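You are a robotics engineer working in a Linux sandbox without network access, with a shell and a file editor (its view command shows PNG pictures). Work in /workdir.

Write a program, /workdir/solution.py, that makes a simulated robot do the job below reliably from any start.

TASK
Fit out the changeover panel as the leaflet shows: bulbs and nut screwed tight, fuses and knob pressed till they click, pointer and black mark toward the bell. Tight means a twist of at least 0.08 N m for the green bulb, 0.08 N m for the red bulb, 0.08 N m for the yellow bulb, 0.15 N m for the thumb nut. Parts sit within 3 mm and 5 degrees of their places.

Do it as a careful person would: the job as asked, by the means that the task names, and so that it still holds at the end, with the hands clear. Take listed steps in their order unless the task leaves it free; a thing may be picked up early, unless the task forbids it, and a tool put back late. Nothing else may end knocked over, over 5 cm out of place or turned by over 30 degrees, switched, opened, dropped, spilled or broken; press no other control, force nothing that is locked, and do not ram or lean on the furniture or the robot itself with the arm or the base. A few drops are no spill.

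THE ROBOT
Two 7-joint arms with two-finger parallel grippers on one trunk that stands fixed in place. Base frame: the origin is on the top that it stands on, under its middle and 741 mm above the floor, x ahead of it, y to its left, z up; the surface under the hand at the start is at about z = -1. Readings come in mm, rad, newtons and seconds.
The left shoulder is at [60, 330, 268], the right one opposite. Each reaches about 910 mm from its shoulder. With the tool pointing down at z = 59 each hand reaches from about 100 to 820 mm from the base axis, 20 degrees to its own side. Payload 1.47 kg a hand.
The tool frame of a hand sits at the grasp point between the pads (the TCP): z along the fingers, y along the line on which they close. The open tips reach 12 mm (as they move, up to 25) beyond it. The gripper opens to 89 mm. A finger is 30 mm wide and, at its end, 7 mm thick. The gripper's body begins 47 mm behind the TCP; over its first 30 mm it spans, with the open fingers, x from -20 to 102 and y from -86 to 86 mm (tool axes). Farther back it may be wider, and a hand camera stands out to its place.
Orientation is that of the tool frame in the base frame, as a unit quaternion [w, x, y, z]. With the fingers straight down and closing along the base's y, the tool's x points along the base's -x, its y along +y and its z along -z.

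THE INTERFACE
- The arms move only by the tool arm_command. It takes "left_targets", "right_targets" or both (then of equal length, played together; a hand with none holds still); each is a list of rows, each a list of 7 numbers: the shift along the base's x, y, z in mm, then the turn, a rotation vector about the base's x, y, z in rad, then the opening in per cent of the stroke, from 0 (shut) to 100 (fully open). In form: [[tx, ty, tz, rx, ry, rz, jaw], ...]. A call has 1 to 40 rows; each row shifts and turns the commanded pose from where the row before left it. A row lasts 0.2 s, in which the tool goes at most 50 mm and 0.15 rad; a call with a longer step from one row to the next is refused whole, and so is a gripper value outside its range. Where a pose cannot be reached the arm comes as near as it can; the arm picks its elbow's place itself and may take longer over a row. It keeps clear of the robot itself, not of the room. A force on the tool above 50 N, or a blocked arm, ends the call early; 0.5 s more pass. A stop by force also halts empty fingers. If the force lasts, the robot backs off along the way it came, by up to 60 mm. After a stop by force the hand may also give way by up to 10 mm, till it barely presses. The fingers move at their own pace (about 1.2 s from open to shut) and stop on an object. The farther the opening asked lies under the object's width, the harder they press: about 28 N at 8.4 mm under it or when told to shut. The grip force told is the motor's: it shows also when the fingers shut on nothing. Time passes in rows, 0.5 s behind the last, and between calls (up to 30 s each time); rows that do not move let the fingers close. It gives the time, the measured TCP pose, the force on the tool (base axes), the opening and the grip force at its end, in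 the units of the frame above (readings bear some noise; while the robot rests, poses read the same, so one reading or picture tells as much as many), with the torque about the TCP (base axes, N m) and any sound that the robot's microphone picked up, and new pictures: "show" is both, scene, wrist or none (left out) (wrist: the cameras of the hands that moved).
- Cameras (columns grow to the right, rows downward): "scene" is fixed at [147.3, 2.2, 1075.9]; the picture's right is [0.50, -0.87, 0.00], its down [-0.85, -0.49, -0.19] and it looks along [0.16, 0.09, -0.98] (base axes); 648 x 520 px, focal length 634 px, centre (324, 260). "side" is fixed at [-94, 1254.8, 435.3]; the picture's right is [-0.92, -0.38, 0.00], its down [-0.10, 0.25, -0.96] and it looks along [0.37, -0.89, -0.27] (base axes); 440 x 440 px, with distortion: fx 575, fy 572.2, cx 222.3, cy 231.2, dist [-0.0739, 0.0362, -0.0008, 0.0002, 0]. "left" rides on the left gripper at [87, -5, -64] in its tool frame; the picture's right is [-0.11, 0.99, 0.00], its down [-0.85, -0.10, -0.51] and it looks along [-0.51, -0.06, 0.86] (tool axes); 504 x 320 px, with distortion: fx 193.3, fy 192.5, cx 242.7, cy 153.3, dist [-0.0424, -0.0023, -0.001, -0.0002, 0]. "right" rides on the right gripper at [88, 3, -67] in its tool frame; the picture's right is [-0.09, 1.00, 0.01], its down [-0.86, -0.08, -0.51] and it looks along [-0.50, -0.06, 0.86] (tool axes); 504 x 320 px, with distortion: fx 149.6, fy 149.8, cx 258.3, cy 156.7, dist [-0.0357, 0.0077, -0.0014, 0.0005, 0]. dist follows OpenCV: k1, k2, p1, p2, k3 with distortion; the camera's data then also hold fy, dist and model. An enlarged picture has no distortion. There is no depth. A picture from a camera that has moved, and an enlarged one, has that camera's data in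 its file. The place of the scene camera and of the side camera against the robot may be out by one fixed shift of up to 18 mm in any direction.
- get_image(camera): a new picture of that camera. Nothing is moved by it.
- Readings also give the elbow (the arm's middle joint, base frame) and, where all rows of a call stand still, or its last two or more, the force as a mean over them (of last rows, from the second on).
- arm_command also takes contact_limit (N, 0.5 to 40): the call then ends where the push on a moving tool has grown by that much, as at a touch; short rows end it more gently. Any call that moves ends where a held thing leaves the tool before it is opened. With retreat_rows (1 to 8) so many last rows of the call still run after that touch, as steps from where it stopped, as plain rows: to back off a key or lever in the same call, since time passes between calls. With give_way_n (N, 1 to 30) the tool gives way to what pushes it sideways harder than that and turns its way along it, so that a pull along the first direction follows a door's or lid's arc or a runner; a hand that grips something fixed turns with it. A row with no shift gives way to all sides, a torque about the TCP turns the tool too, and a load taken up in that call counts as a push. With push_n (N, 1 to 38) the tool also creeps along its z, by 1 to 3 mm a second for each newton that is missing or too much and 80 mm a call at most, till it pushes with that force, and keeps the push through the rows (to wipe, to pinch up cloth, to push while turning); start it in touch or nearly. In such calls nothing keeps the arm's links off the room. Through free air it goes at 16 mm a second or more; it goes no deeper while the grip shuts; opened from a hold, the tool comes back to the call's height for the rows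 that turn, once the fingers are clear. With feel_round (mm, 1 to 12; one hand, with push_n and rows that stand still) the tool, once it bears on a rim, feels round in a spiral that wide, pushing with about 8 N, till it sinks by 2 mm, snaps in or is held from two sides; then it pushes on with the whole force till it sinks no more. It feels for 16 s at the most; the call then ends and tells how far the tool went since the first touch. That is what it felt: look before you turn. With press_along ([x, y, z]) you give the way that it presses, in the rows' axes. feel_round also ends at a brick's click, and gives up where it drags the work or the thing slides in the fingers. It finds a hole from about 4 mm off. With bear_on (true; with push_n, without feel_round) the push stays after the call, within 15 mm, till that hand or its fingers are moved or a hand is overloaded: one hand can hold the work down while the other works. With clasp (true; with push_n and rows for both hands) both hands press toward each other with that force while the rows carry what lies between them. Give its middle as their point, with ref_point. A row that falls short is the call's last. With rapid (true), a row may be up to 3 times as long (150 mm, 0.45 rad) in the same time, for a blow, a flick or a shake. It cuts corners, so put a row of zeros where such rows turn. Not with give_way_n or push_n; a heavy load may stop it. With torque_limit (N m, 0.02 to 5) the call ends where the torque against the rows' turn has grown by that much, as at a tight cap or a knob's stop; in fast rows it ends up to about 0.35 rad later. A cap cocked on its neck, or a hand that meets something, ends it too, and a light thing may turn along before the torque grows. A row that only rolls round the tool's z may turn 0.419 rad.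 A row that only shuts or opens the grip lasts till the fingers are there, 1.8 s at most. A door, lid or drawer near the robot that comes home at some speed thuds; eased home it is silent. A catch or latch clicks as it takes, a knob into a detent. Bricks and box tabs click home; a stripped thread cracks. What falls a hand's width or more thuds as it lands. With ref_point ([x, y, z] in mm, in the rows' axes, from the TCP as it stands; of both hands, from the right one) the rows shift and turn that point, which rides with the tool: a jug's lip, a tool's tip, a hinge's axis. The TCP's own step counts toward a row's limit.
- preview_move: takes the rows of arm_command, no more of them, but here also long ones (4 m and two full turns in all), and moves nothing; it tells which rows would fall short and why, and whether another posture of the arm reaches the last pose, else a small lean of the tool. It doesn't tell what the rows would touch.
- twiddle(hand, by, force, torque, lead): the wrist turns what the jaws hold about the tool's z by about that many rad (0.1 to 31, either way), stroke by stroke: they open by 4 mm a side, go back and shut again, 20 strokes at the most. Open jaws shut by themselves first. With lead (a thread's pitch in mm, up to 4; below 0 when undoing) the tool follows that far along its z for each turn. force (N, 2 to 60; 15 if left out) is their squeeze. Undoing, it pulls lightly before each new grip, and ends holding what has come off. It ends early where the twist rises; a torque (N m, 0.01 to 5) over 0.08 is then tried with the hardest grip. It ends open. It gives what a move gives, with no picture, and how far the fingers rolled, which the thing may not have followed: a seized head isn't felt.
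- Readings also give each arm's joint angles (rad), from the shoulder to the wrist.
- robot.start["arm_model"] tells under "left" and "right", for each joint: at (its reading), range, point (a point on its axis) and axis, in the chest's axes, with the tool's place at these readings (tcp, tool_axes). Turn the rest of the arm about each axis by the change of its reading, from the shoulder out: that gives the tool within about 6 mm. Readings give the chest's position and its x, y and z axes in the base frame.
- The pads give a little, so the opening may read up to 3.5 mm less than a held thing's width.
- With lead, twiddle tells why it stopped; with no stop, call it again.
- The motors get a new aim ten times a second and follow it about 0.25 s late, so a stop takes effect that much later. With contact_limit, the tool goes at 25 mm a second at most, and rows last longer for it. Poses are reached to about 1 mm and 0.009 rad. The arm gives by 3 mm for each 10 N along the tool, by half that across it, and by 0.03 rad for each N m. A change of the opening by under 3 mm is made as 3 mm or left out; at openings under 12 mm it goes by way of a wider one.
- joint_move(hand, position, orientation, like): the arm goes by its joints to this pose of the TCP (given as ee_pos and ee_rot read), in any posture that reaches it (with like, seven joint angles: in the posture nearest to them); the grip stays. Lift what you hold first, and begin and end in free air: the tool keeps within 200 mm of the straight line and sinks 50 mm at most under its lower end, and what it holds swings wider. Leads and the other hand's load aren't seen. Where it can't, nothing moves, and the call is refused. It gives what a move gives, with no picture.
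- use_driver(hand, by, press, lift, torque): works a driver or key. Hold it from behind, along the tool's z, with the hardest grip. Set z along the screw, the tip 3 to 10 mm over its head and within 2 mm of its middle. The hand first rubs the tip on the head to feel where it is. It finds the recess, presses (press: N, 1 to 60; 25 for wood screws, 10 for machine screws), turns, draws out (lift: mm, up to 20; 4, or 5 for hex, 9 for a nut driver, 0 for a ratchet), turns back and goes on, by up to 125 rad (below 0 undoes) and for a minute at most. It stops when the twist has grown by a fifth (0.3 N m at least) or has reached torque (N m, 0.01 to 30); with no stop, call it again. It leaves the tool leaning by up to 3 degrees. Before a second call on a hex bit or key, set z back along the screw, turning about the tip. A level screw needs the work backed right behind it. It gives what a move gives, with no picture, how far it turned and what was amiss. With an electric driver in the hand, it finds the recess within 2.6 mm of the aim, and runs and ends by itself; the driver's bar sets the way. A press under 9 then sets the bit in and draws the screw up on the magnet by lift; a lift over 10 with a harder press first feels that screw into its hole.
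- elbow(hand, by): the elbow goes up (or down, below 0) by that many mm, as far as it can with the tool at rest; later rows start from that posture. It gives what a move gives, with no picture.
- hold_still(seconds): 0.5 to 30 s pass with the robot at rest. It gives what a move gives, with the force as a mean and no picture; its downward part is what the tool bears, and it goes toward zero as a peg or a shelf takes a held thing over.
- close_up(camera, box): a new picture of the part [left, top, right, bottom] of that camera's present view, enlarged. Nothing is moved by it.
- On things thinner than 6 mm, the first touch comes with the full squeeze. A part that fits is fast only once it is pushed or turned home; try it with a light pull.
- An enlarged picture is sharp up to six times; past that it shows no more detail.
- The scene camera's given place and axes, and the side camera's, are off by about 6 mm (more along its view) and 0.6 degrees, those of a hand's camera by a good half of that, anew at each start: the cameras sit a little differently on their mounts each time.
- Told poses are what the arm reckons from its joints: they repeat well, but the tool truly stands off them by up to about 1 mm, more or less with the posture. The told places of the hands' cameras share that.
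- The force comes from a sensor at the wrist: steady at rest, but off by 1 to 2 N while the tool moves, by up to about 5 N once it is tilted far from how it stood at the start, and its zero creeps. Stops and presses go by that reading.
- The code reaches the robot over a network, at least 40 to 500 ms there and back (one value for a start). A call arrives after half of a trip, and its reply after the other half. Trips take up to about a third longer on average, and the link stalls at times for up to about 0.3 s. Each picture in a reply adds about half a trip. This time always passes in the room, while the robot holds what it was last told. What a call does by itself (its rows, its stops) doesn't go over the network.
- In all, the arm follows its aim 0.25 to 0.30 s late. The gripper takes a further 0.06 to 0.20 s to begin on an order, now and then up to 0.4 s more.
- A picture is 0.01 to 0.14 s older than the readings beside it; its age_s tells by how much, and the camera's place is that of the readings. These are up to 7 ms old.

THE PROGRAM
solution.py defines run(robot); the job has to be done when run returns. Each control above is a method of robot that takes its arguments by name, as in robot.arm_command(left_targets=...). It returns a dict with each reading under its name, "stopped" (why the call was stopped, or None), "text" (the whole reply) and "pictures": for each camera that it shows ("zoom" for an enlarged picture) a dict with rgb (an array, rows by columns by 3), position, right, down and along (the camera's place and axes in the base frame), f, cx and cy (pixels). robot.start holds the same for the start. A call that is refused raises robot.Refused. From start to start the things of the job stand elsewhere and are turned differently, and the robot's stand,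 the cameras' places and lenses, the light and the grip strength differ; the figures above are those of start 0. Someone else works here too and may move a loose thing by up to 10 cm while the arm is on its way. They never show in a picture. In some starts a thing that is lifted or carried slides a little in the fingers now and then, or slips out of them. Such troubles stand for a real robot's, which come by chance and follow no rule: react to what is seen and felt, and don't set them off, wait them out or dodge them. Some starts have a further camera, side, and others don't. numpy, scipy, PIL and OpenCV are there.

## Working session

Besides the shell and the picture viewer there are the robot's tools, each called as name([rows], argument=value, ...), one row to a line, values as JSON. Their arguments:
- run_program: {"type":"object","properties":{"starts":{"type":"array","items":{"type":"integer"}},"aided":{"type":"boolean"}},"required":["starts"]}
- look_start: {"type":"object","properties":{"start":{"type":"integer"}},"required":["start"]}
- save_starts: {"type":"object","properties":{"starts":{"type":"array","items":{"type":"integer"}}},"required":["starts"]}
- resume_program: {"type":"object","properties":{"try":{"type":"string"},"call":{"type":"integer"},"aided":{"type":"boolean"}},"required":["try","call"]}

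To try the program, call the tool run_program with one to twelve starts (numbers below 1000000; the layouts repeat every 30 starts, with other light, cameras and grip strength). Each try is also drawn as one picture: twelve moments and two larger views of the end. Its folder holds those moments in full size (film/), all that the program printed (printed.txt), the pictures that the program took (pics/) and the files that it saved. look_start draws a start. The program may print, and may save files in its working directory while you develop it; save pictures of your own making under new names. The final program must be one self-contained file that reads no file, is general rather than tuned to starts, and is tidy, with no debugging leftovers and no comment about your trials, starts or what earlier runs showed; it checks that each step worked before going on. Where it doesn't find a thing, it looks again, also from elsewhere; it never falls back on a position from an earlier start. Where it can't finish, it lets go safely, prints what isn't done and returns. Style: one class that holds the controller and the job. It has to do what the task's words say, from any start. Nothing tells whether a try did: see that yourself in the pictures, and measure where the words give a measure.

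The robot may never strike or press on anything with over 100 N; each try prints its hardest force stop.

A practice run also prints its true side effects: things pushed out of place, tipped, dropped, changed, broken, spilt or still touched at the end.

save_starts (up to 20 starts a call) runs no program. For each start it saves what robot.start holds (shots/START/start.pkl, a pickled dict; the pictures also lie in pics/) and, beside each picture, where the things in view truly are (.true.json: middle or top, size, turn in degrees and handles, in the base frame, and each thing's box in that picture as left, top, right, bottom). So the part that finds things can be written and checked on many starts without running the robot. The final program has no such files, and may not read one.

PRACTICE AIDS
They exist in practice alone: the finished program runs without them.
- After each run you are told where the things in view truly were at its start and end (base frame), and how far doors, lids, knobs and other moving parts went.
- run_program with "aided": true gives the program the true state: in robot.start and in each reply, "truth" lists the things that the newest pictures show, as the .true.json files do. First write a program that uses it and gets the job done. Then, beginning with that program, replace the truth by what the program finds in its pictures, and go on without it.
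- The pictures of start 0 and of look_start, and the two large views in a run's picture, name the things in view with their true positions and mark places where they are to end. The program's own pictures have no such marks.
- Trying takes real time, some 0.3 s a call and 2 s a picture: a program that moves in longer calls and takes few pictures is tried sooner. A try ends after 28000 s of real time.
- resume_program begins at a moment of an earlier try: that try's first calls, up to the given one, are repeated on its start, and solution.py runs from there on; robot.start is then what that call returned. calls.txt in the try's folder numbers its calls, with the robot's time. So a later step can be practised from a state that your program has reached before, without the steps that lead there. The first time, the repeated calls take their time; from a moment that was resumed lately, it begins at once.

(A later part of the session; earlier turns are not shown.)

```bash
cd /workdir && ls && ls runs 2>/dev/null | tail -5; cat dev/dbg.py; cat dev/main.py; cat dev/sl.sh; cat build.sh
```

```text
__pycache__
build.sh
dev
pics
runs
shots
solution.py
src
start0
survey.py
039_start11
039_start31
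039_start33
039_start35
039_start38

import pickle,time,traceback
from PIL import Image
np.set_printoptions(precision=2,suppress=True,linewidth=220)
_LOG=open('log.txt','w'); _F=[None]
def LOG(*a):
    t=_F[0].state['time'] if _F[0] else 0
    print(f'[{t:.0f} c{_N[0]}]',*[f'{x:.2f}' if isinstance(x,(float,np.floating)) else x for x in a],file=_LOG,flush=True)
_N=[0]; KEEP=True
def extra(r): return [re.sub(r': the force on the tool changed by as much as was asked; the commanded pose now lies on the row.s line, as far along as the tool got','',l) for l in r['text'].split('\n') if not l.startswith(('left_','right_','chest','time')) and 'joints allow' not in l and 'stops so far' not in l]
class Spy:
    def __init__(s,r): s._r=r; s.start=r.start; s.Refused=r.Refused
    def __getattr__(s,n):
        fn=getattr(s._r,n)
        def call(**k):
            if time.time()-_T0>CAP_REAL or (_F[0] and _F[0].state['time']>CAP_SIM): raise Cap()
            _N[0]+=1
            try: r=fn(**k)
            except s.Refused as e: _N[0]-=1; LOG('REFUSED',n,str(e)[:300]); raise
            if n not in('close_up','get_image','preview_move'):
                h=k.get('hand') or ('left' if 'left_targets' in k else 'right')
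                o={a:b for a,b in k.items() if a not in('hand','left_targets','right_targets','position','orientation','like','press_along')}
                if extra(r) or o: LOG('   >',n,h,o,r[h+'_ee_pos'],'F',r[h+'_force'],'T',r[h+'_ft_torque'],'w',r[h+'_grip_width'],r[h+'_finger_force'],extra(r))
            return r
        return call
def tpose(t):
    k={'porcelain fuse':'fuse','switch cover':'cover','bell gong':'gong','pointer knob':'knob','thumb nut':'nut','changeover panel':'panel'}.get(t['name'],'bulb' if t['name'].endswith('bulb') else t['name'])
    return k,np.array(t['centre'])
def DRAW(name,view,*things):
    im=cv2.resize(view.rgb.astype(np.uint8),None,fx=1.5,fy=1.5,interpolation=cv2.INTER_CUBIC)
    for kind,pose in things:
        for p in outline(SHAPES[kind],inverse(view.pose)@pose,view,5).pixels: cv2.circle(im,tuple(int(round(16*(1.5*a+.25))) for a in p),10,(255,0,255),-1,cv2.LINE_AA,4)
    Image.fromarray(im).save(f'v{_N[0]:04d}_{name}.jpg',quality=85)
    if KEEP: pickle.dump((view.rgb.astype(np.uint8),view.pose,view.f,view.centre,view.screens,things),open(f'w{_N[0]:04d}_{name}.pkl','wb'))
def SAVE(f):
    pickle.dump({k:v for k,v in vars(f).items() if k not in('robot','state','prepare','attempt','backdrop','travel')},open(f'st{_N[0]}.pkl','wb')); LOG('SAVED',_N[0])
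def LOAD(robot,fn):
    f=Fitter.__new__(Fitter); vars(f).update(pickle.load(open(fn,'rb'))); f.robot=Spy(robot); f.state=robot.start; _F[0]=f; _N[0]=int(re.findall(r'st(\d+)\.pkl',fn)[0]); return f
import threading,os
CAP_REAL,CAP_SIM,DROP=6000,4500,0.9
_T0=time.time()
def _kill(): LOG('WATCHDOG'); os._exit(0)
_W=threading.Timer(CAP_REAL+120,_kill); _W.daemon=True; _W.start()
class Cap(BaseException): pass
def dropper(f,prob):
    rng=np.random.default_rng(int(f.lenses['scene']['rgb'].sum())); done=set(); travel=f.travel; fit=f.attempt; cur=[None]
    def fit2(pl): cur[0]=id(pl); return fit(pl)
    def travel2(h,goal):
        if f.held[h] is not None and cur[0] not in done:
            done.add(cur[0])
            if rng.random()<prob*(.3 if f.held[h].kind=='fuse' else 1):
                R=f.route(h,goal); k=rng.integers(len(R))
                for q in R[:k]: f.swing(h,f.joints(h),q)
                a=f.joints(h); f.swing(h,a,a+rng.uniform(.1,.95)*(R[k]-a))
                d=(tool_poses(f.arms[h],R[k])[0]-f.tool(h))[:3,3]; d=d/norm(d)*min(35,norm(d)/3); d[2]=max(d[2],0)
                f.jaws[h]=STROKE; LOG('DROP',f.held[h].kind,f.tool(h)[:3,3]); f.rows(h,[np.r_[d,0,0,0]]*3+[np.zeros(6)]*4); f.set_jaws(h,0); f.lift(h,10)
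                raise RuntimeError('test drop')
        return travel(h,goal)
    f.travel=travel2; f.attempt=fit2
def run(robot):
    t0=time.time(); c0=time.process_time()
    try:
        if robot.start['time']>1:
            fn=open('/workdir/dev/resume.txt').read().strip(); f=LOAD(robot,fn)
            for p in f.parts:
                if p.seat: p.seat=[s for s in SEATS if np.allclose(s.poses[0],p.seat.poses[0])][0]
            import glob
            rgb,pose,ff,c,sc,th=pickle.load(open(sorted(glob.glob(os.path.dirname(fn)+'/w*survey.pkl'))[0],'rb')); f.backdrop=make_view(dict(rgb=rgb,f=ff,cx=c[0]+.5,cy=c[1]+.5),pose); f.backdrop.things=list(th)
            DRAW('survey',f.backdrop,*th)
            f.prepare=lambda:None; fit=f.attempt; done=[id(p.seat) for p in f.parts]; f.attempt=lambda pl:id(pl) in done or fit(pl)
        else: f=Fitter(Spy(robot)); _F[0]=f
        if DROP: dropper(f,DROP)
        f.work()
    except (Exception,Cap): LOG(traceback.format_exc()); print('CRASH',traceback.format_exc().strip().split('\n')[-1])
    LOG('END real',time.time()-t0,'cpu',time.process_time()-c0,os.getcwd())
#!/bin/bash
# short log
cat /workdir/runs/$1/log.txt | sed -E "s/ +> (arm_command|joint_move) (left|right) (\{[^}]*\}) \[[^]]*, ([-0-9.]+)\] F (\[[^]]*\]) T \[[^]]*\] w ([0-9.]+) [0-9.]+/ > \3 z\4 F\5 w\6/; s/  +/ /g; s/'//g; s/; the commanded pose is now the measured one//" | grep -v "contact_limit.*\[\]$\|\] found \|^ \[\|\] way\|\] located\|\] calib\|\] leaflet\|\] tin\|\] tea" | cut -c1-${2:-190}
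#!/bin/bash
cd /workdir; cat src/*.py "$@" > solution.py; python3 -m py_compile solution.py
```

```bash
cd /workdir && cat src/h_work.py
```

```text
    # ------------------------------------------------------------ carrying

    def view_of(self, camera, kind, pose):
        return self.look(camera, apply(pose, SHAPES[kind].points), 12)

    def refit(self, part, views):
        """Refines the pose of a loose part; raises where it does not lie about as it was thought to."""
        model, slips = SHAPES[part.kind], [0 * Z] + ([] if views[1:] else list(lathe((9, 0), sides=6)))
        pose, _ = max((fit_pose(model, shift(*slip) @ part.pose, views, [3, 3, 0.7, 0.008, 0.008, 0.05], FINE)
                       for slip in slips), key=lambda fit: fit[1] - 0.004 * norm((fit[0] - part.pose)[:3, 3]))
        _, match = fit_pose(model, pose, views[-1:], [1, 1, 1, 0, 0, 0], FINE[2:])
        askew, better = fit_pose(model, pose, views[-1:], [3, 3, 2, 0.2, 0.2, 0.1], (3, 3, *FINE[1:]))
        LOG("refit", part.kind, match, step_to(part.pose, pose) * [1, 1, 1, 57, 57, 57], better, skew(part.kind, askew, pose))
        DRAW("refit", views[-1], (part.kind, pose))
        is_askew = better > match + 0.1 and skew(part.kind, askew, pose) > 6
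        if match < 0.45 or is_askew or is_mistaken(part, pose, views[-1]):
            self.forget(part)
            raise RuntimeError("it does not lie as it was thought to")
        part.pose = pose

    def pick(self, part, hand, hold):
        self.set_jaws(hand, hold.opening)
        self.hover(hand, part.pose @ hold.pose)
        views = [self.view_of(hand, part.kind, part.pose)]
        self.refit(part, views)
        self.glide(hand, above(part.pose @ hold.pose, 40))
        if not self.glide(hand, part.pose @ hold.pose, contact_limit=5):
            raise RuntimeError("the fingers met something on their way down")
        self.refit(part, [*views, self.view_of(hand, part.kind, part.pose)])
        self.glide(hand, part.pose @ hold.pose)
        self.set_jaws(hand, hold.width - 9)
        LOG("gripped", self.width(hand), hold.width, self.state[hand + "_finger_force"], self.force(hand))
        if not -3.5 < self.width(hand) - hold.width < 1.5:
            raise RuntimeError("the fingers did not shut on it squarely")
        # The pads centre the part and square it up, so only its play along them is left.
        play = step_to(np.eye(4), inverse(part.pose @ hold.pose) @ self.tool(hand)) * [1, 0, 1, 0, 1, 0]
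        part.in_hand = inverse(hold.pose @ nudged(np.eye(4), play))
        part.taken_at, part.width = self.tool(hand), self.width(hand)
        self.held[hand] = part
        self.lift(hand, HOVER)
        self.check_hold(hand)

    def is_holding(self, hand):
        """Whether a part is still between the fingers; one that has left them is forgotten."""
        part = self.held[hand]
        if part is not None and self.width(hand) < part.width - 5:
            part.pose, self.held[hand] = self.tool(hand), None
            self.forget(part)
        return self.held[hand] is not None

    def check_hold(self, hand):
        """Looks how the part sits in the fingers now, and says whether that could be made out."""
        if not self.is_holding(hand):
            raise RuntimeError("it slipped out of the fingers")
        part, tool = self.held[hand], self.tool(hand)
        model, believed = SHAPES[part.kind], tool @ part.in_hand
        sight = tool @ turn(Y, heading((middle_of(part.kind, part.in_hand) - self.mounts[hand][:3, 3])[[2, 0]]))
        view = self.screened(self.view_of(hand, part.kind, believed), part)

        def slide(pose):
            moved = (middle_of(part.kind, pose) - middle_of(part.kind, believed)) @ sight[:3, :3]
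            return np.hypot(norm(moved / [1.2, 9, 3.6]), skew(part.kind, pose, believed) / 4)

        pose, match = fit_pose(model, believed, [view], [0.5, 0.3, 0, 0.004, 0.01, 0.004], (1.5, 1, 0.7, 0.5), sight)
        LOG("hold", part.kind, match, step_to(part.in_hand, inverse(tool) @ pose) * [1, 1, 1, 57, 57, 57], self.width(hand))
        if match < 0.8:
            starts = [tool @ shift(x, 0, z) @ turn(Y, tilt) @ part.in_hand
                      for x in (-4, 0, 4) for z in (-4, 0, 4, 8) for tilt in (-10, 0, 10)]
            slid = max((fit_pose(model, start, [view], [3, 0.3, 3, 0.01, 0.15, 0.01], FINE, tool) for start in starts),
                       key=lambda fit: fit[1] - 0.015 * slide(fit[0]))
            LOG("slid?", slid[1], slide(slid[0]), step_to(part.in_hand, inverse(tool) @ slid[0]) * [1, 1, 1, 57, 57, 57], tool[2, :3])
            if slid[1] > match + 0.05 and (slide(slid[0]) > 1 or match < 0.55):
                pose, match = slid
                LOG("SLID", part.kind, match, step_to(part.in_hand, inverse(tool) @ pose) * [1, 1, 1, 57, 57, 57], self.width(hand))
        DRAW("hold", view, (part.kind, pose))
        if match > 0.45:
            part.pose, part.in_hand = pose, inverse(tool) @ pose
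        return match > 0.45

    def let_go(self, hand):
        """Opens the fingers a little and lifts the hand clear."""
        if self.is_holding(hand):
            part, self.held[hand] = self.held[hand], None
            part.pose = self.tool(hand) @ part.in_hand
        self.set_jaws(hand, self.width(hand) + 9)
        self.lift(hand, HOVER)

    def set_down(self, hand, tool):
        """Lowers the held part till it rests, with the tool at about the given pose, and lets it go."""
        self.glide(hand, above(tool, 30), contact_limit=5)
        self.glide(hand, above(tool, -8), 5, contact_limit=3)
        self.let_go(hand)

    def dislodge(self, part):
        """Draws a part that no hand can take toward free room, with shut fingertips pressed lightly on its top."""
        obstacles, points = self.obstacles([part]), apply(part.pose, SHAPES[part.kind].points)
        middle, pulls = middle_of(part.kind, part.pose), lathe((35, 0), sides=12)
        merit = gaps(obstacles, points + 4 * Z + np.array([pulls / 4, pulls])[:, :, None], 4).min(2).sum(0)
        merit += gaps(obstacles, middle + pulls[:, None] + np.vstack([pulls, 2 * pulls]), 4).mean(1)
        pull = shift(*pulls[np.argmax(merit + self.chance.uniform(0, 0.5, len(pulls)))])
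        poses = np.array([shift(*middle[:2], points[:, 2].max()) @ turn(Z, yaw) @ turn(Y, lean) @ DOWN
                          @ shift(12 * np.sign(lean), 0, -tip_reach(0)) for yaw in ANY_WAY for lean in (0, 30, 55)])
        costs = np.array([self.postures(hand, poses, 0, HOVER)[1] + self.postures(hand, pull @ poses, 0)[1]
                          for hand in HANDS]) + 4 * poses[:, 2, 2]
        room = np.minimum(self.hand_room(poses, 0, obstacles), self.hand_room(pull @ poses, 0, obstacles))
        costs += np.where(room > 1.5, self.body_cost(poses, 0, obstacles) + 5 / room, np.inf)
        if costs.min() == np.inf:
            raise RuntimeError("no hand can get at it where it lies")
        hand, pose = HANDS[costs.min(1).argmin()], poses[costs.min(0).argmin()]
        LOG("dislodge", hand, costs.min(), pose[:3, 2:].T, pull[:3, 3])
        self.set_jaws(hand, 0)
        self.hover(hand, pose)
        self.glide(hand, above(pose, 3), contact_limit=4)
        self.push(hand, 4, self.force(hand))
        self.rows(hand, [np.r_[pull[:3, 3] / 12, 0, 0, 0]] * 12, push_n=4, press_along=[0, 0, -1])
        self.lift(hand, HOVER)
        part.pose = pull @ part.pose

    # ------------------------------------------------------------ fitting

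    def sight_panel(self, hand, place):
        """Refines the panel's pose from a look around one of its places; it has moved far only if that is clear."""
        panel, home = self.fixtures["panel"], place.poses[0][:3, 3]
        view = self.screened(self.look(hand, apply(panel, home), 80), "panel")
        near = fit_pose(SHAPES["panel"], panel, [view], [1, 1, 0.5, 0.002, 0.002, 0.006], (2, *FINE[2:]))
        far = fit_pose(SHAPES["panel"], panel, [view], [3, 3, 0.5, 0.002, 0.002, 0.02], (6, *FINE))
        pose, match = far if far[1] > near[1] + 0.08 else near
        LOG("panel", match, apply(pose, home) - apply(panel, home), step_to(panel, pose)[3:] * 57, near[1], far[1])
        DRAW("panel", view, ("panel", pose))
        if match < 0.55:
            raise RuntimeError("the panel no longer lies where it did")
        self.move_panel(shift(*apply(pose, home)[:2], self.table) @ turn(Z, heading(pose[:, 0])) @ shift(*-home[:2], 0))

    def insert(self, hand, place, rough_goal):
        """Lowers the held part into its place till it rests there, and lets it go."""
        part = self.held[hand]
        self.glide(hand, raised(rough_goal @ inverse(part.in_hand), place.rim + 18))
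        for feel in (0, 2, 4):
            if not self.check_hold(hand):
                raise RuntimeError("it has slid too far in the fingers")
            self.sight_panel(hand, place)
            goal = self.home_of(place, rough_goal)
            self.glide(hand, raised(goal @ inverse(part.in_hand), place.rim + 3))
            unloaded = self.force(hand)
            self.sounds = part.sounds = []
            for options in [{}, {"feel_round": feel}][:1 + bool(feel)]:
                self.push(hand, place.push, unloaded, 6 + int(place.rim / 2), **options)
                height = (self.tool(hand) @ part.in_hand - goal)[2, 3]
                LOG("sunk", place.name, step_to(np.eye(4), inverse(goal) @ self.tool(hand) @ part.in_hand) * [1, 1, 1, 57, 57, 57])
                if height < place.rest + min(4, (place.rim - place.rest) / 2) and self.has_followed(hand):
                    part.seat = place
                    if place.clicks:
                        self.click_home(hand, part, unloaded)
                    self.push(hand, 2, unloaded, 4)
                    self.let_go(hand)
                    return
            self.lift(hand, place.rim + 20 - height, 10)
        raise RuntimeError("it does not go into its place")

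    def has_followed(self, hand):
        """Whether the held part has gone down with the hand, as far as its neighbours let it be seen."""
        if not self.is_holding(hand):
            return False
        part = self.held[hand]
        model, pose = SHAPES[part.kind], self.tool(hand) @ part.in_hand
        view = self.screened(self.view_of(hand, part.kind, pose), part)
        _, match = fit_pose(model, pose, [view], [1.5, 1.5, 1, 0.04, 0.04, 0.04], FINE[1:])
        LOG("followed", part.kind, match, step_to(pose, _) * [1, 1, 1, 57, 57, 57], skew(part.kind, pose, _))
        DRAW("followed", view, (part.kind, _))
        return match > 0.4 or len(outline(model, inverse(view.pose) @ pose, view).pixels) < 80

    def home_of(self, place, pose):
        """Of the poses in which a part fits a place, the one that is turned least from the given one."""
        return min(self.fixtures["panel"] @ place.poses, key=lambda home: norm(step_to(home, pose)[3:]))

    def click_home(self, hand, part, unloaded):
        """Bears down a little harder each time till the part clicks, then eases off."""
        for force in range(14, part.seat.clicks + 2 * min(self.setbacks, 2) + 1, 2):
            if has_clicked(part):
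                break
            self.push(hand, force, unloaded, 5)
        for force in (*range(force - 8, 4, -6), 4):
            self.push(hand, force, unloaded, 3)
        part.is_fast = has_clicked(part)

    def come_over(self, place, height):
        """Brings a hand over a place, upright; gives it and its pose with the TCP height above the place."""
        poses = np.array([self.fixtures["panel"] @ place.poses[0] @ shift(0, 0, height) @ turn(Z, yaw) @ DOWN
                          for yaw in (ANY_WAY if place.lead else range(0, 360, 90))])
        crowding = self.body_cost(poses, STROKE / 2, self.obstacles())
        choices = []
        for hand in HANDS:
            postures, costs = self.postures(hand, poses, STROKE, HOVER)
            costs += crowding + 0.15 * norm(postures - self.joints(hand)) + 0.5 * bool(place.lead) * np.abs(postures[:, 6])
            choices.append(SimpleNamespace(cost=costs.min(), hand=hand, pose=poses[costs.argmin()]))
        best = min(choices, key=cost_of)
        self.set_jaws(best.hand, 60)
        self.hover(best.hand, best.pose)
        on_panel = inverse(self.fixtures["panel"]) @ best.pose
        self.sight_panel(best.hand, place)
        return best.hand, self.fixtures["panel"] @ on_panel

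    def inspect(self, hand, part, height):
        """Looks whether a part sits squarely in its place, height mm above home; raises if not."""
        goal = raised(self.home_of(part.seat, part.pose), height)
        view = self.screened(self.view_of(hand, part.kind, goal), part)
        part.pose, match = fit_pose(SHAPES[part.kind], goal, [view], [0.7, 0.7, 1.5, 0.02, 0.02, 0.1], FINE, goal)
        LOG("inspect", part.seat.name, match, step_to(np.eye(4), inverse(goal) @ part.pose) * [1, 1, 1, 57, 57, 57])
        DRAW("inspect", view, (part.kind, part.pose))
        is_off = norm((part.pose - goal)[:3, 3]) > 3 + height or skew(part.kind, part.pose, goal) > 5 + height
        if match < 0.45 or is_off or is_mistaken(part, part.pose, view):
            if not part.is_fast:
                self.forget(part)
            raise RuntimeError("it does not sit squarely in its place")

    def press(self, hand, part, home):
        """Presses a part that rests in its place with shut fingers till it clicks."""
        self.set_jaws(hand, 0)
        self.glide(hand, raised(home, part.seat.rim + 5))
        unloaded = self.force(hand)
        self.push(hand, 6, unloaded, 12)
        LOG("touch", (self.tool(hand) - home)[2, 3])
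        self.click_home(hand, part, unloaded)
        LOG("pressed", (self.tool(hand) - home)[2, 3])
        self.glide(hand, raised(home, HOVER))
        self.set_jaws(hand, 60)

    def screw(self, hand, part, home):
        """Takes a part that rests in its place from above and turns it till it is tight."""
        place = part.seat
        self.set_jaws(hand, GRIPS[part.kind][0].width + 14)
        self.glide(hand, raised(home, 45))
        if not self.glide(hand, raised(home, place.rest), contact_limit=5):
            raise RuntimeError("the fingers met something on their way down")
        for _ in range(4):
            self.record(hand, self.robot.twiddle(hand=hand, by=31, torque=place.torque, lead=place.lead), None)
            if self.state["stopped"]:
                break
        part.is_fast = "rose to the torque" in self.state["stopped"]
        LOG("screwed", (self.tool(hand) - home)[2, 3])
        self.lift(hand, HOVER)

    def fasten(self, part, hand=None):
        """Screws or presses home a part that rests in its place, and looks whether it sits there well."""
        place, way = part.seat, GRIPS[part.kind][0]
        is_due = (place.lead or place.clicks) and not part.is_fast
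        if is_due or hand is None:
            hand, home = self.come_over(place, way.face[:, 2].min() + tip_reach(way.width) if place.lead
                                        else SHAPES[part.kind].points[:, 2].max() + tip_reach(0))
        if is_due:
            self.inspect(hand, part, place.rest)
            (self.screw if place.lead else self.press)(hand, part, home)
            if not part.is_fast:
                raise RuntimeError("it did not come tight" if place.lead else "it did not click home")
        self.inspect(hand, part, 0.0)

    # ------------------------------------------------------------ the job

    def attempt(self, place):
        """Finds the part for a place, carries it there and fastens it."""
        if self.setbacks or self.lacks(place):
            self.survey()
        for _ in range(8):
            self.seek(place)
            if self.seated(place):
                return self.fasten(*self.seated(place))
            carry = self.plan(place)
            part, hand = carry.part, carry.hand
            LOG("NOPLAN") if carry.cost == np.inf else LOG("PLAN", place.name, hand, carry.is_last, carry.cost, carry.hold.width, carry.hold.opening, degrees_between((part.pose @ carry.hold.pose)[:3, 2], -Z), part.pose[:3, 3], tilt_of(part.pose), carry.goal[:3, 3], tilt_of(carry.goal))
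            if self.setbacks and not part.is_examined:
                self.examine_anew(place, part)
                continue
            if carry.cost == np.inf:
                self.dislodge(part)
                self.examine_anew(place, part)
                continue
            self.pick(part, hand, carry.hold)
            self.hover(hand, carry.goal @ carry.hold.pose)
            if carry.is_last:
                self.insert(hand, place, carry.goal)
                return self.fasten(part, hand)
            self.check_hold(hand)
            self.set_down(hand, carry.goal @ inverse(part.in_hand))
            part.pose = carry.goal
            if degrees_between(part.pose[2, :3], stances(part.kind)[0][2, :3]) > 5:
                self.examine_anew(place, part)
        raise RuntimeError("it does not come to lie handily")

    def examine_anew(self, place, part):
        self.forget(part)
        self.examine(place, self.last_seen)

    def recover(self):
        """Puts down what a hand still holds, where it was taken if it can, and lifts the hands off the work."""
        for hand in HANDS:
            if self.is_holding(hand):
                self.lift(hand, 40)
                with contextlib.suppress(RuntimeError, self.robot.Refused):
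                    self.hover(hand, self.held[hand].taken_at)
            if self.is_holding(hand):
                lowest = apply(self.aims[hand], self.load_balls(hand)[:, :3])[:, 2].min()
                self.set_down(hand, raised(self.aims[hand], self.table - lowest))
            elif self.hand_room(self.tool(hand)[None], self.width(hand), self.obstacles()) < 30:
                self.let_go(hand)

    def persist(self, name, step, *arguments):
        """Takes a step, and after each setback lets go and takes it again; says whether it worked."""
        self.last_seen, self.leads, self.failed_at = None, [], []
        for self.setbacks in range(TRIES):
            try:
                SAVE(self)
                if self.setbacks:
                    self.recover()
                step(*arguments)
                return True
            except (RuntimeError, ValueError, self.robot.Refused) as setback:
                print(f"{name}: {setback}")
                self.failed_at += self.bound_for
                LOG("SETBACK", name, setback, traceback.format_exc() if isinstance(setback, ValueError) else "")
        return False

    def prepare(self):
        """Finds the panel, learns how the cameras sit, and takes stock of the table."""
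        self.park()
        view = self.overview("scene")
        self.find_leaflet(view)
        seen = self.find_panel(view)
        self.fixtures["panel"] = self.seek_panel() if seen is None else seen
        self.calibrate()
        if seen is not None:
            self.mounts["scene"] = view.pose = self.fixtures["panel"] @ inverse(seen) @ view.pose
        self.find_leaflet(view)
        self.find_clutter(view)
        self.survey(view)

    def review(self):
        """With the hands clear, looks over the finished panel, and closely at any part that is in doubt."""
        self.park()
        view = self.view_of("scene", "panel", self.fixtures["panel"])
        for part in (part for place in SEATS for part in self.seated(place)):
            part.is_fast = True
            _, match = fit_pose(SHAPES[part.kind], self.home_of(part.seat, part.pose), [self.screened(view, part)],
                                [1.5, 1.5, 0, 0, 0, 0], FINE[1:])
            LOG("review", part.seat.name, match)
            if match < 0.5:
                self.fasten(part)

    def withdraw(self):
        self.recover()
        self.park()

    def work(self):
        """Takes the job's steps in order till one fails, ends with the hands clear and tells what is left."""
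        steps = [("finding the panel", self.prepare), *((place.name, self.attempt, place) for place in SEATS),
                 ("the final check", self.review)]
        while steps and self.persist(*steps[0]):
            del steps[0]
        self.persist("clearing the hands", self.withdraw)
        print("Not done: " + ", ".join(step[0] for step in steps) if steps else "The panel is fitted out.")


def run(robot):
    Fitter(robot).work()
```

```bash
cd /workdir && cat src/g_plan.py
```

```text
    # ------------------------------------------------------------ keeping track of things

    def missing(self):
        """Kind and colour of each thing whose whereabouts are unknown."""
        wanted = [(place.kind, place.colour) for place in SEATS] + [(kind, None) for kind in BLOCKS]
        for part in self.parts:
            wanted.remove((part.kind, part.colour))
        return wanted

    def loose(self, place):
        return [part for part in self.parts
                if (part.kind, part.colour) == (place.kind, place.colour) and part.seat is None]

    def seated(self, place):
        return [part for part in self.parts if part.seat is place]

    def lacks(self, place):
        return not self.loose(place) + self.seated(place)

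    def forget(self, part):
        self.parts = [other for other in self.parts if other is not part]
        self.last_seen = middle_of(part.kind, part.pose)

    def move_panel(self, pose):
        for part in self.parts:
            if part.seat is not None:
                part.pose = pose @ inverse(self.fixtures["panel"]) @ part.pose
        self.fixtures["panel"] = pose

    def take_note(self, things):
        """Adds those of the things that are missing and stand where nothing else does."""
        for thing in things:
            if ((thing.kind, thing.colour) in self.missing()
                    and gaps(self.obstacles(), middle_of(thing.kind, thing.pose)) > 4):
                LOG("found", thing.kind, thing.colour, thing.worth, middle_of(thing.kind, thing.pose))
                self.parts.append(thing)

    def take_stock(self, view, spots, radius):
        """Takes note of the missing things that the view shows around the spots; gives the doubtful ones."""
        for count in (3, 12):
            found = [thing for kind in sorted({kind for kind, _ in self.missing()}) for spot in spots
                     for thing in detect(kind, view, np.r_[spot[:2], self.table], radius, count, self.obstacles())]
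            found.sort(key=worth_of, reverse=True)
            self.take_note(thing for thing in found if thing.worth > 1.1)
        return [thing for thing in found if 0.6 < thing.worth <= 1.1]

    def changes(self, view):
        """Spots where the scene differs from how it first looked, and no known part accounts for that."""
        kernel = np.ones((7, 7), np.uint8)
        lighter = view.tone - cv2.dilate(self.backdrop.tone, kernel)
        darker = cv2.erode(self.backdrop.tone, kernel) - view.tone
        changed = ((lighter > 0.22) | (darker > 0.11)).any(2).astype(np.float32)  # a lifted shadow is no change
        for kind, pose in self.backdrop.things + [(part.kind, part.pose) for part in self.parts]:
            if kind in GRIPS:
                ring = cv2.convexHull(pixels_of(view, apply(pose, SHAPES[kind].points)).astype(np.int32))
                cv2.fillConvexPoly(changed, ring, 0)
                cv2.polylines(changed, [ring], True, 0, 16)
        spots = np.stack(np.meshgrid(np.arange(-60, 760, 5), np.arange(-760, 760, 5), self.table + 20), -1)[:, :, 0]
        weight = sample(cv2.GaussianBlur(changed, (0, 0), 12), pixels_of(view, spots))
        peaks = (weight == ndimage.maximum_filter(weight, 15)) & (weight > 0.12)
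        spots, weight = spots[peaks], weight[peaks]
        if self.last_seen is not None:
            weight /= 1 + (norm((spots - self.last_seen)[:, :2]) / 200) ** 2
        return [spot for spot in spots[np.argsort(-weight)[:20]] if self.in_sight(view, spot[None])]

    def in_sight(self, view, points):
        """Which points the view takes in, with no arm and nothing tall before them."""
        eye = view.pose[:3, 3]
        local = apply(inverse(view.pose), points)
        clear = in_picture(view, project(view, local), 20) & ~behind(view.screens, np.zeros(3), local, -3.0)
        rays = points[:, None] + np.linspace(0.02, 0.75, 30)[:, None] * (eye - points)[:, None]
        clear &= gaps(self.tall(), rays).min(1) > 15
        for hand in HANDS:
            centres, radii, _ = self.arm_balls(hand, self.joints(hand), STROKE)
            for centre, radius in zip(centres[0], radii):
                if norm(centre - eye) > 200:
                    clear &= norm(rays - centre).min(1) > radius + 25
        return clear

    def survey(self, view=None):
        """Finds the panel and the loose things anew with the scene camera; hidden ones are kept in mind."""
        if view is None:
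            self.park()
            view = self.overview("scene")
            panel = self.find_panel(view)
            if panel is not None and norm(step_to(panel, self.fixtures["panel"]) * [1, 1, 0, 0, 0, 150]) > 3:
                self.move_panel(shift(*panel[:2, 3], self.table) @ turn(Z, heading(panel[:, 0])))
        before = [part for part in self.parts if part.seat is None]
        self.parts = [part for part in self.parts if part.seat is not None]
        self.take_note(part for part in before
                       if fit_pose(SHAPES[part.kind], part.pose, [view], [2, 2, 0, 0, 0, 0], (3, 2, 1))[1] > 0.72)
        self.doubtful = self.take_stock(view, list(itertools.product((130, 480), (-540, -180, 180, 540))), 190)
        self.take_note(part for part in before if not self.in_sight(view, part.pose[None, :3, 3]))
        spots = np.array([(x, y, self.table + 10) for x in range(-40, 621, 30) for y in range(-630, 631, 30)])
        self.unsearched = spots[gaps(self.tall(), spots) > 15]
        self.in_shadow = ~self.in_sight(view, self.unsearched)
        view.things = [(part.kind, part.pose) for part in self.parts]
        self.backdrop = self.backdrop or view
        self.leads = self.changes(view)[:3]
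        LOG("leads", np.array(self.leads).round().tolist(), self.missing())
        DRAW("survey", view, *[(part.kind, part.pose) for part in self.parts])

    def examine(self, place, spot):
        """Looks at a spot from three sides, and takes note of the place's part if it rests there in any way."""
        home = self.fixtures["panel"] @ place.poses[0]
        core = apply(home, [0, 0, 3])
        obstacles = [one for one in self.obstacles() if gaps([one], np.array([core, core + 9 * Z])).min() > 0]
        heights = [0]
        if gaps(obstacles, np.r_[spot[:2], self.table + 15]) < 30:
            heights.append(BOARD_TOP)
        if norm((spot - core)[:2]) < 40:
            heights.append(place.poses[0][2, 3] + place.rest)
        floors = [np.r_[spot[:2], self.table + height] for height in heights]
        target = floors[-1] + 10 * Z
        hand = max(HANDS, key=lambda hand: np.exp(-self.viewpoints(hand, target, 210, (-10, 15, 45))[2]).sum())
        views = [self.screened(view) for view in self.views_around(hand, target, 210, 55, 3)]
        part = locate(place.kind, place.colour, views, floors, obstacles) if views else None
        [DRAW(f"examine{k}", view, *[(part.kind, part.pose)] * bool(part)) for k, view in enumerate(views) if part]
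        if part is None or part.worth < 0.5 + 0.2 / len(views):
            return
        LOG("examined", part.kind, part.worth, middle_of(part.kind, part.pose), tilt_of(part.pose))
        part.is_examined = True
        self.parts.append(part)
        offset = (part.pose - home)[:3, 3]
        if (norm(offset[:2]) < 2.5 and -3 < offset[2] < place.rest + 3
                and skew(part.kind, part.pose, self.home_of(place, part.pose)) < 4 + place.rest):
            part.seat = place

    def seek(self, place):
        """Seeks a place's part with the hands' cameras: where the scene camera hints at it, then all over."""
        alike = [part for part in self.doubtful if (part.kind, part.colour) == (place.kind, place.colour)][:2]
        hints = [middle_of(part.kind, part.pose) for part in alike]
        spots = hints[:sum(part.worth > 0.9 for part in alike)] + self.leads + hints
        spots += [self.last_seen] * (self.last_seen is not None)
        for k, spot in enumerate(spots):
            if self.lacks(place) and all(norm((spot - other)[:2]) > 20 for other in spots[:k]):
                LOG("examine", spot)
                self.examine(place, spot)
        for _ in range(12):
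            if self.lacks(place) and len(self.unsearched):
                self.search_on(place)
        if self.lacks(place):
            raise RuntimeError("it is nowhere to be seen")

    def search_on(self, place):
        """Looks with a hand's camera at the likeliest stretch of the table that is still unsearched."""
        spots = self.unsearched
        odds = (0.05 + self.in_shadow) * np.exp(-norm((spots[:, :2] - [300, 0]) / [260, 500]) ** 4)
        if self.last_seen is not None:
            odds += np.exp(-(norm(spots[:, :2] - self.last_seen[:2]) / 120) ** 2)
        spot = spots[np.argmax(np.exp(-(norm(spots[:, None] - spots) / 100) ** 2) @ odds)]
        choices = [(cost + abs(pose[2, 0] - 0.35), hand, posture) for hand in HANDS for distance in (250, 320)
                   for pose, posture, cost in zip(*self.viewpoints(hand, spot, distance, (-20, 0, 20, 45)))]
        cost, hand, posture = min(choices, key=lambda choice: choice[0])
        done = norm(spots - spot) < (45 if cost < np.inf else 100)
        LOG("search", spot, hand, cost, self.missing())
        if cost < np.inf and self.travel(hand, posture):
            self.set_jaws(hand, STROKE)
            view = self.look(hand, spot, 130)
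            hints = [part for part in self.take_stock(view, [spot], 150)
                     if (part.kind, part.colour) == (place.kind, place.colour)]
            DRAW("search", view, *[(part.kind, part.pose) for part in self.parts])
            done |= self.in_sight(view, spots) & (np.abs(spots - spot).max(1) < 140)
            if hints and self.lacks(place):
                self.examine(place, middle_of(place.kind, hints[0].pose))
        self.unsearched, self.in_shadow = spots[~done], self.in_shadow[~done]

    # ------------------------------------------------------------ planning a carry

    def tip_room(self, poses, opening, obstacles):
        """How far the fingers' ends stay from the obstacles at each pose."""
        balls = hand_balls(opening)
        balls = balls[balls[:, 3] < 7]
        return (gaps(obstacles, carried(poses, balls), 15) - balls[:, 3]).min(1)

    def body_cost(self, poses, opening, obstacles):
        """Grows as the hand comes near to things on its way down to each pose; its tips count only at the top."""
        balls = hand_balls(opening)
        body = balls[balls[:, 3] > 7]
        stages = ((0, body), (HOVER / 2, body), (HOVER, balls))
        centres = np.concatenate([carried(above(poses, lift), some) for lift, some in stages], 1)
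        radii = np.concatenate([some[:, 3] for _, some in stages])
        room = (np.minimum(gaps(obstacles, centres), centres[..., 2] - self.table) - radii).min(1)
        return np.where(room > 2, np.exp(-np.abs(room) / 8), np.inf)

    def best_pinch(self, way, attitude, ends, obstacles):
        """Cost, opening and tool pose of the best pinch in one attitude, for a grip's frame at both its ends."""
        poses, costs = pinches(way, attitude)
        corners = box(30, way.width + 14, *[tip_reach(way.width)] * 2)
        clear = np.all([carried(end @ poses, corners)[..., 2].min(1) > self.table + 1.5 for end in ends], 0)
        poses, costs, best = poses[clear], costs[clear], (np.inf, None, None)
        for gap in (9, 5, 2.5) if clear.any() else ():
            opening = min(way.width + 2 * gap, STROKE)
            room = np.min([self.tip_room(ends[0] @ poses, opening, obstacles),
                           self.tip_room(ends[0] @ poses, way.width, obstacles),
                           self.tip_room(ends[1] @ poses, way.width + 4, obstacles)], 0)
            total = costs + np.where(room > 1, 2 * np.exp(-room / 2), np.inf) + 2 * np.exp(-gap / 2)
            if beside_foot(ends[0]):
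                total += guard_cost(ends[0] @ poses, opening) / 2
                if total.min() > 12:
                    continue
                total += self.body_cost(ends[0] @ poses, opening, obstacles) / 2
            if total.min() < best[0]:
                best = total.min(), opening, poses[total.argmin()]
            if best[0] < costs.min() + 0.2:
                break
        return best

    def holds(self, kind, start, goal, obstacles):
        """For each attitude of the hand that suits both poses of a part, the best pinch."""
        found = []
        stride = 5 if degrees_between(start[2, :3], goal[2, :3]) > 30 or beside_foot(start) else 15
        for way in GRIPS[kind]:
            for tilt, frame in itertools.product(range(-180, 180, stride), way.frames):
                attitude = turn(Y, tilt) @ DOWN
                ends = np.array([start, goal]) @ frame
                leans = np.degrees(np.arccos(np.clip(-(ends @ attitude)[:, 2, 2], -1, 1)))
                if leans.max() > 66 or np.abs(ends[:, 2, 1]).max() > 0.4:
                    continue
                cost, opening, pose = self.best_pinch(way, attitude, ends, obstacles)
                if cost < np.inf:
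                    cost += np.square(leans / 80).sum() + 3 * np.abs(ends[:, 2, 1]).sum()
                    found.append(SimpleNamespace(pose=frame @ pose, width=way.width, opening=opening, cost=cost))
        return found

    def reach_costs(self, hand, holds, poses, obstacles):
        """What it costs to have each hold (rows) on a part at each of its poses (columns)."""
        tools = np.array([poses @ hold.pose for hold in holds])
        costs = np.array([self.body_cost(row, hold.opening, obstacles) for hold, row in zip(holds, tools)])
        openings = np.array([[hold.opening] for hold in holds])
        for opening in np.unique(openings):
            free = (costs < np.inf) & (openings == opening)
            if free.any():
                costs[free] += self.postures(hand, tools[free], opening, HOVER)[1]
        return costs

    def carries(self, part, starts, goals):
        """For each goal pose, the best hand and hold that take the part there from one of the starts."""
        obstacles = self.obstacles([part])
        holds = self.holds(part.kind, starts[0], goals[0], obstacles)
        best = [SimpleNamespace(part=part, goal=goal, hand=None, cost=np.inf, is_last=False) for goal in goals]
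        for hand in HANDS if holds else ():
            taking = self.reach_costs(hand, holds, starts, obstacles).min(1) + [hold.cost for hold in holds]
            order = [k for k in np.argsort(taking)[:max(10, 60 // len(goals))] if taking[k] < np.inf]
            if order:
                costs = taking[order, None] + self.reach_costs(hand, [holds[k] for k in order], goals, obstacles)
                for carry, column in zip(best, costs.T):
                    if column.min() < carry.cost:
                        carry.cost, carry.hand, carry.hold = column.min(), hand, holds[order[column.argmin()]]
        return best

    def free_spots(self, part):
        """Roomy spots that are easy to reach, near the part, and amid things, so surely on the table."""
        spots = np.array([(x, y, self.table) for x in range(150, 561, 20) for y in range(-620, 621, 20)])
        things = [*self.backdrop.things, *self.fixtures.items()]
        bounds = hull_planes(np.vstack([apply(pose, SHAPES[kind].points) for kind, pose in things])[:, :2])
        spots = spots[(spots[:, :2] @ bounds[:, :2].T + bounds[:, 2]).max(1) < 0]
        room = gaps(self.obstacles([part]), spots + 5 * Z, 90)
        reach = np.min([np.abs(norm((spots - arm.shoulder)[:, :2]) - 420) for arm in self.arms.values()], 0)
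        merit = room - 0.15 * reach - 0.1 * norm(spots - part.pose[:3, 3])
        merit[room < min(55, room.max())] = -np.inf
        chosen = []
        while len(chosen) < 6 and merit.max() > -np.inf:
            chosen.append(spots[merit.argmax()])
            merit[norm(spots - chosen[-1]) < 130] = -np.inf
        return chosen

    def staging(self, part, goals):
        """The best carry of a part to a free spot of the table, from where it is easily taken to a goal."""
        stops = np.array([shift(*spot) @ pose for spot in self.free_spots(part)
                          for pose in lying(part.kind, stances(part.kind)[0], range(0, 360, 30))])
        firsts = self.carries(part, part.pose[None], stops)
        for first, second in zip(firsts, self.carries(part, goals[::1 + len(goals) // 20], stops)):
            first.cost = 0.5 * first.cost + second.cost + 0.7 + norm((first.goal - part.pose)[:3, 3]) / 600
        return min(firsts, key=cost_of)

    def tipping(self, part):
        """The carry that leaves a fallen part leaning least, so that it comes to rest more upright."""
        spots = self.free_spots(part)[:3]
        is_gong = part.kind == "gong"  # it cannot rest on its side, and is turned over in one go
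        for tilt, height in ((20, 0), (45, 0), (55, 0), *[(55, 60), (60, 50)] * is_gong, (90, 0)):
            stops = [np.array([shift(*spot) @ raised(pose, height) for spot in spots
                               for pose in lying(part.kind, turn(axis, tilt), range(0, 360, 30))])
                     for axis in lathe((1, 0), sides=8 if is_gong else 4)]
            best = min((carry for goals in stops for carry in self.carries(part, part.pose[None], goals)),
                       key=lambda carry: carry.cost + self.chance.uniform(0, 1))
            if best.cost < np.inf:
                break
        return best

    def plan(self, place):
        """The next carry for a place: of a part right there, or first to a handier pose on the table."""
        goals = self.fixtures["panel"] @ place.poses
        parts = self.loose(place)
        best = min((carry for part in parts for carry in self.carries(part, part.pose[None], goals)), key=cost_of)
        best.is_last = True
        if place.kind in MARKED and tilt_of(best.part.pose) > 45:
            best.cost = np.inf
        if best.cost > (3.5 if place.kind == "fuse" else 2.5):
            best = min([best, *(self.staging(part, goals) for part in parts)], key=cost_of)
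        return best if best.cost < np.inf else self.tipping(parts[0])
```

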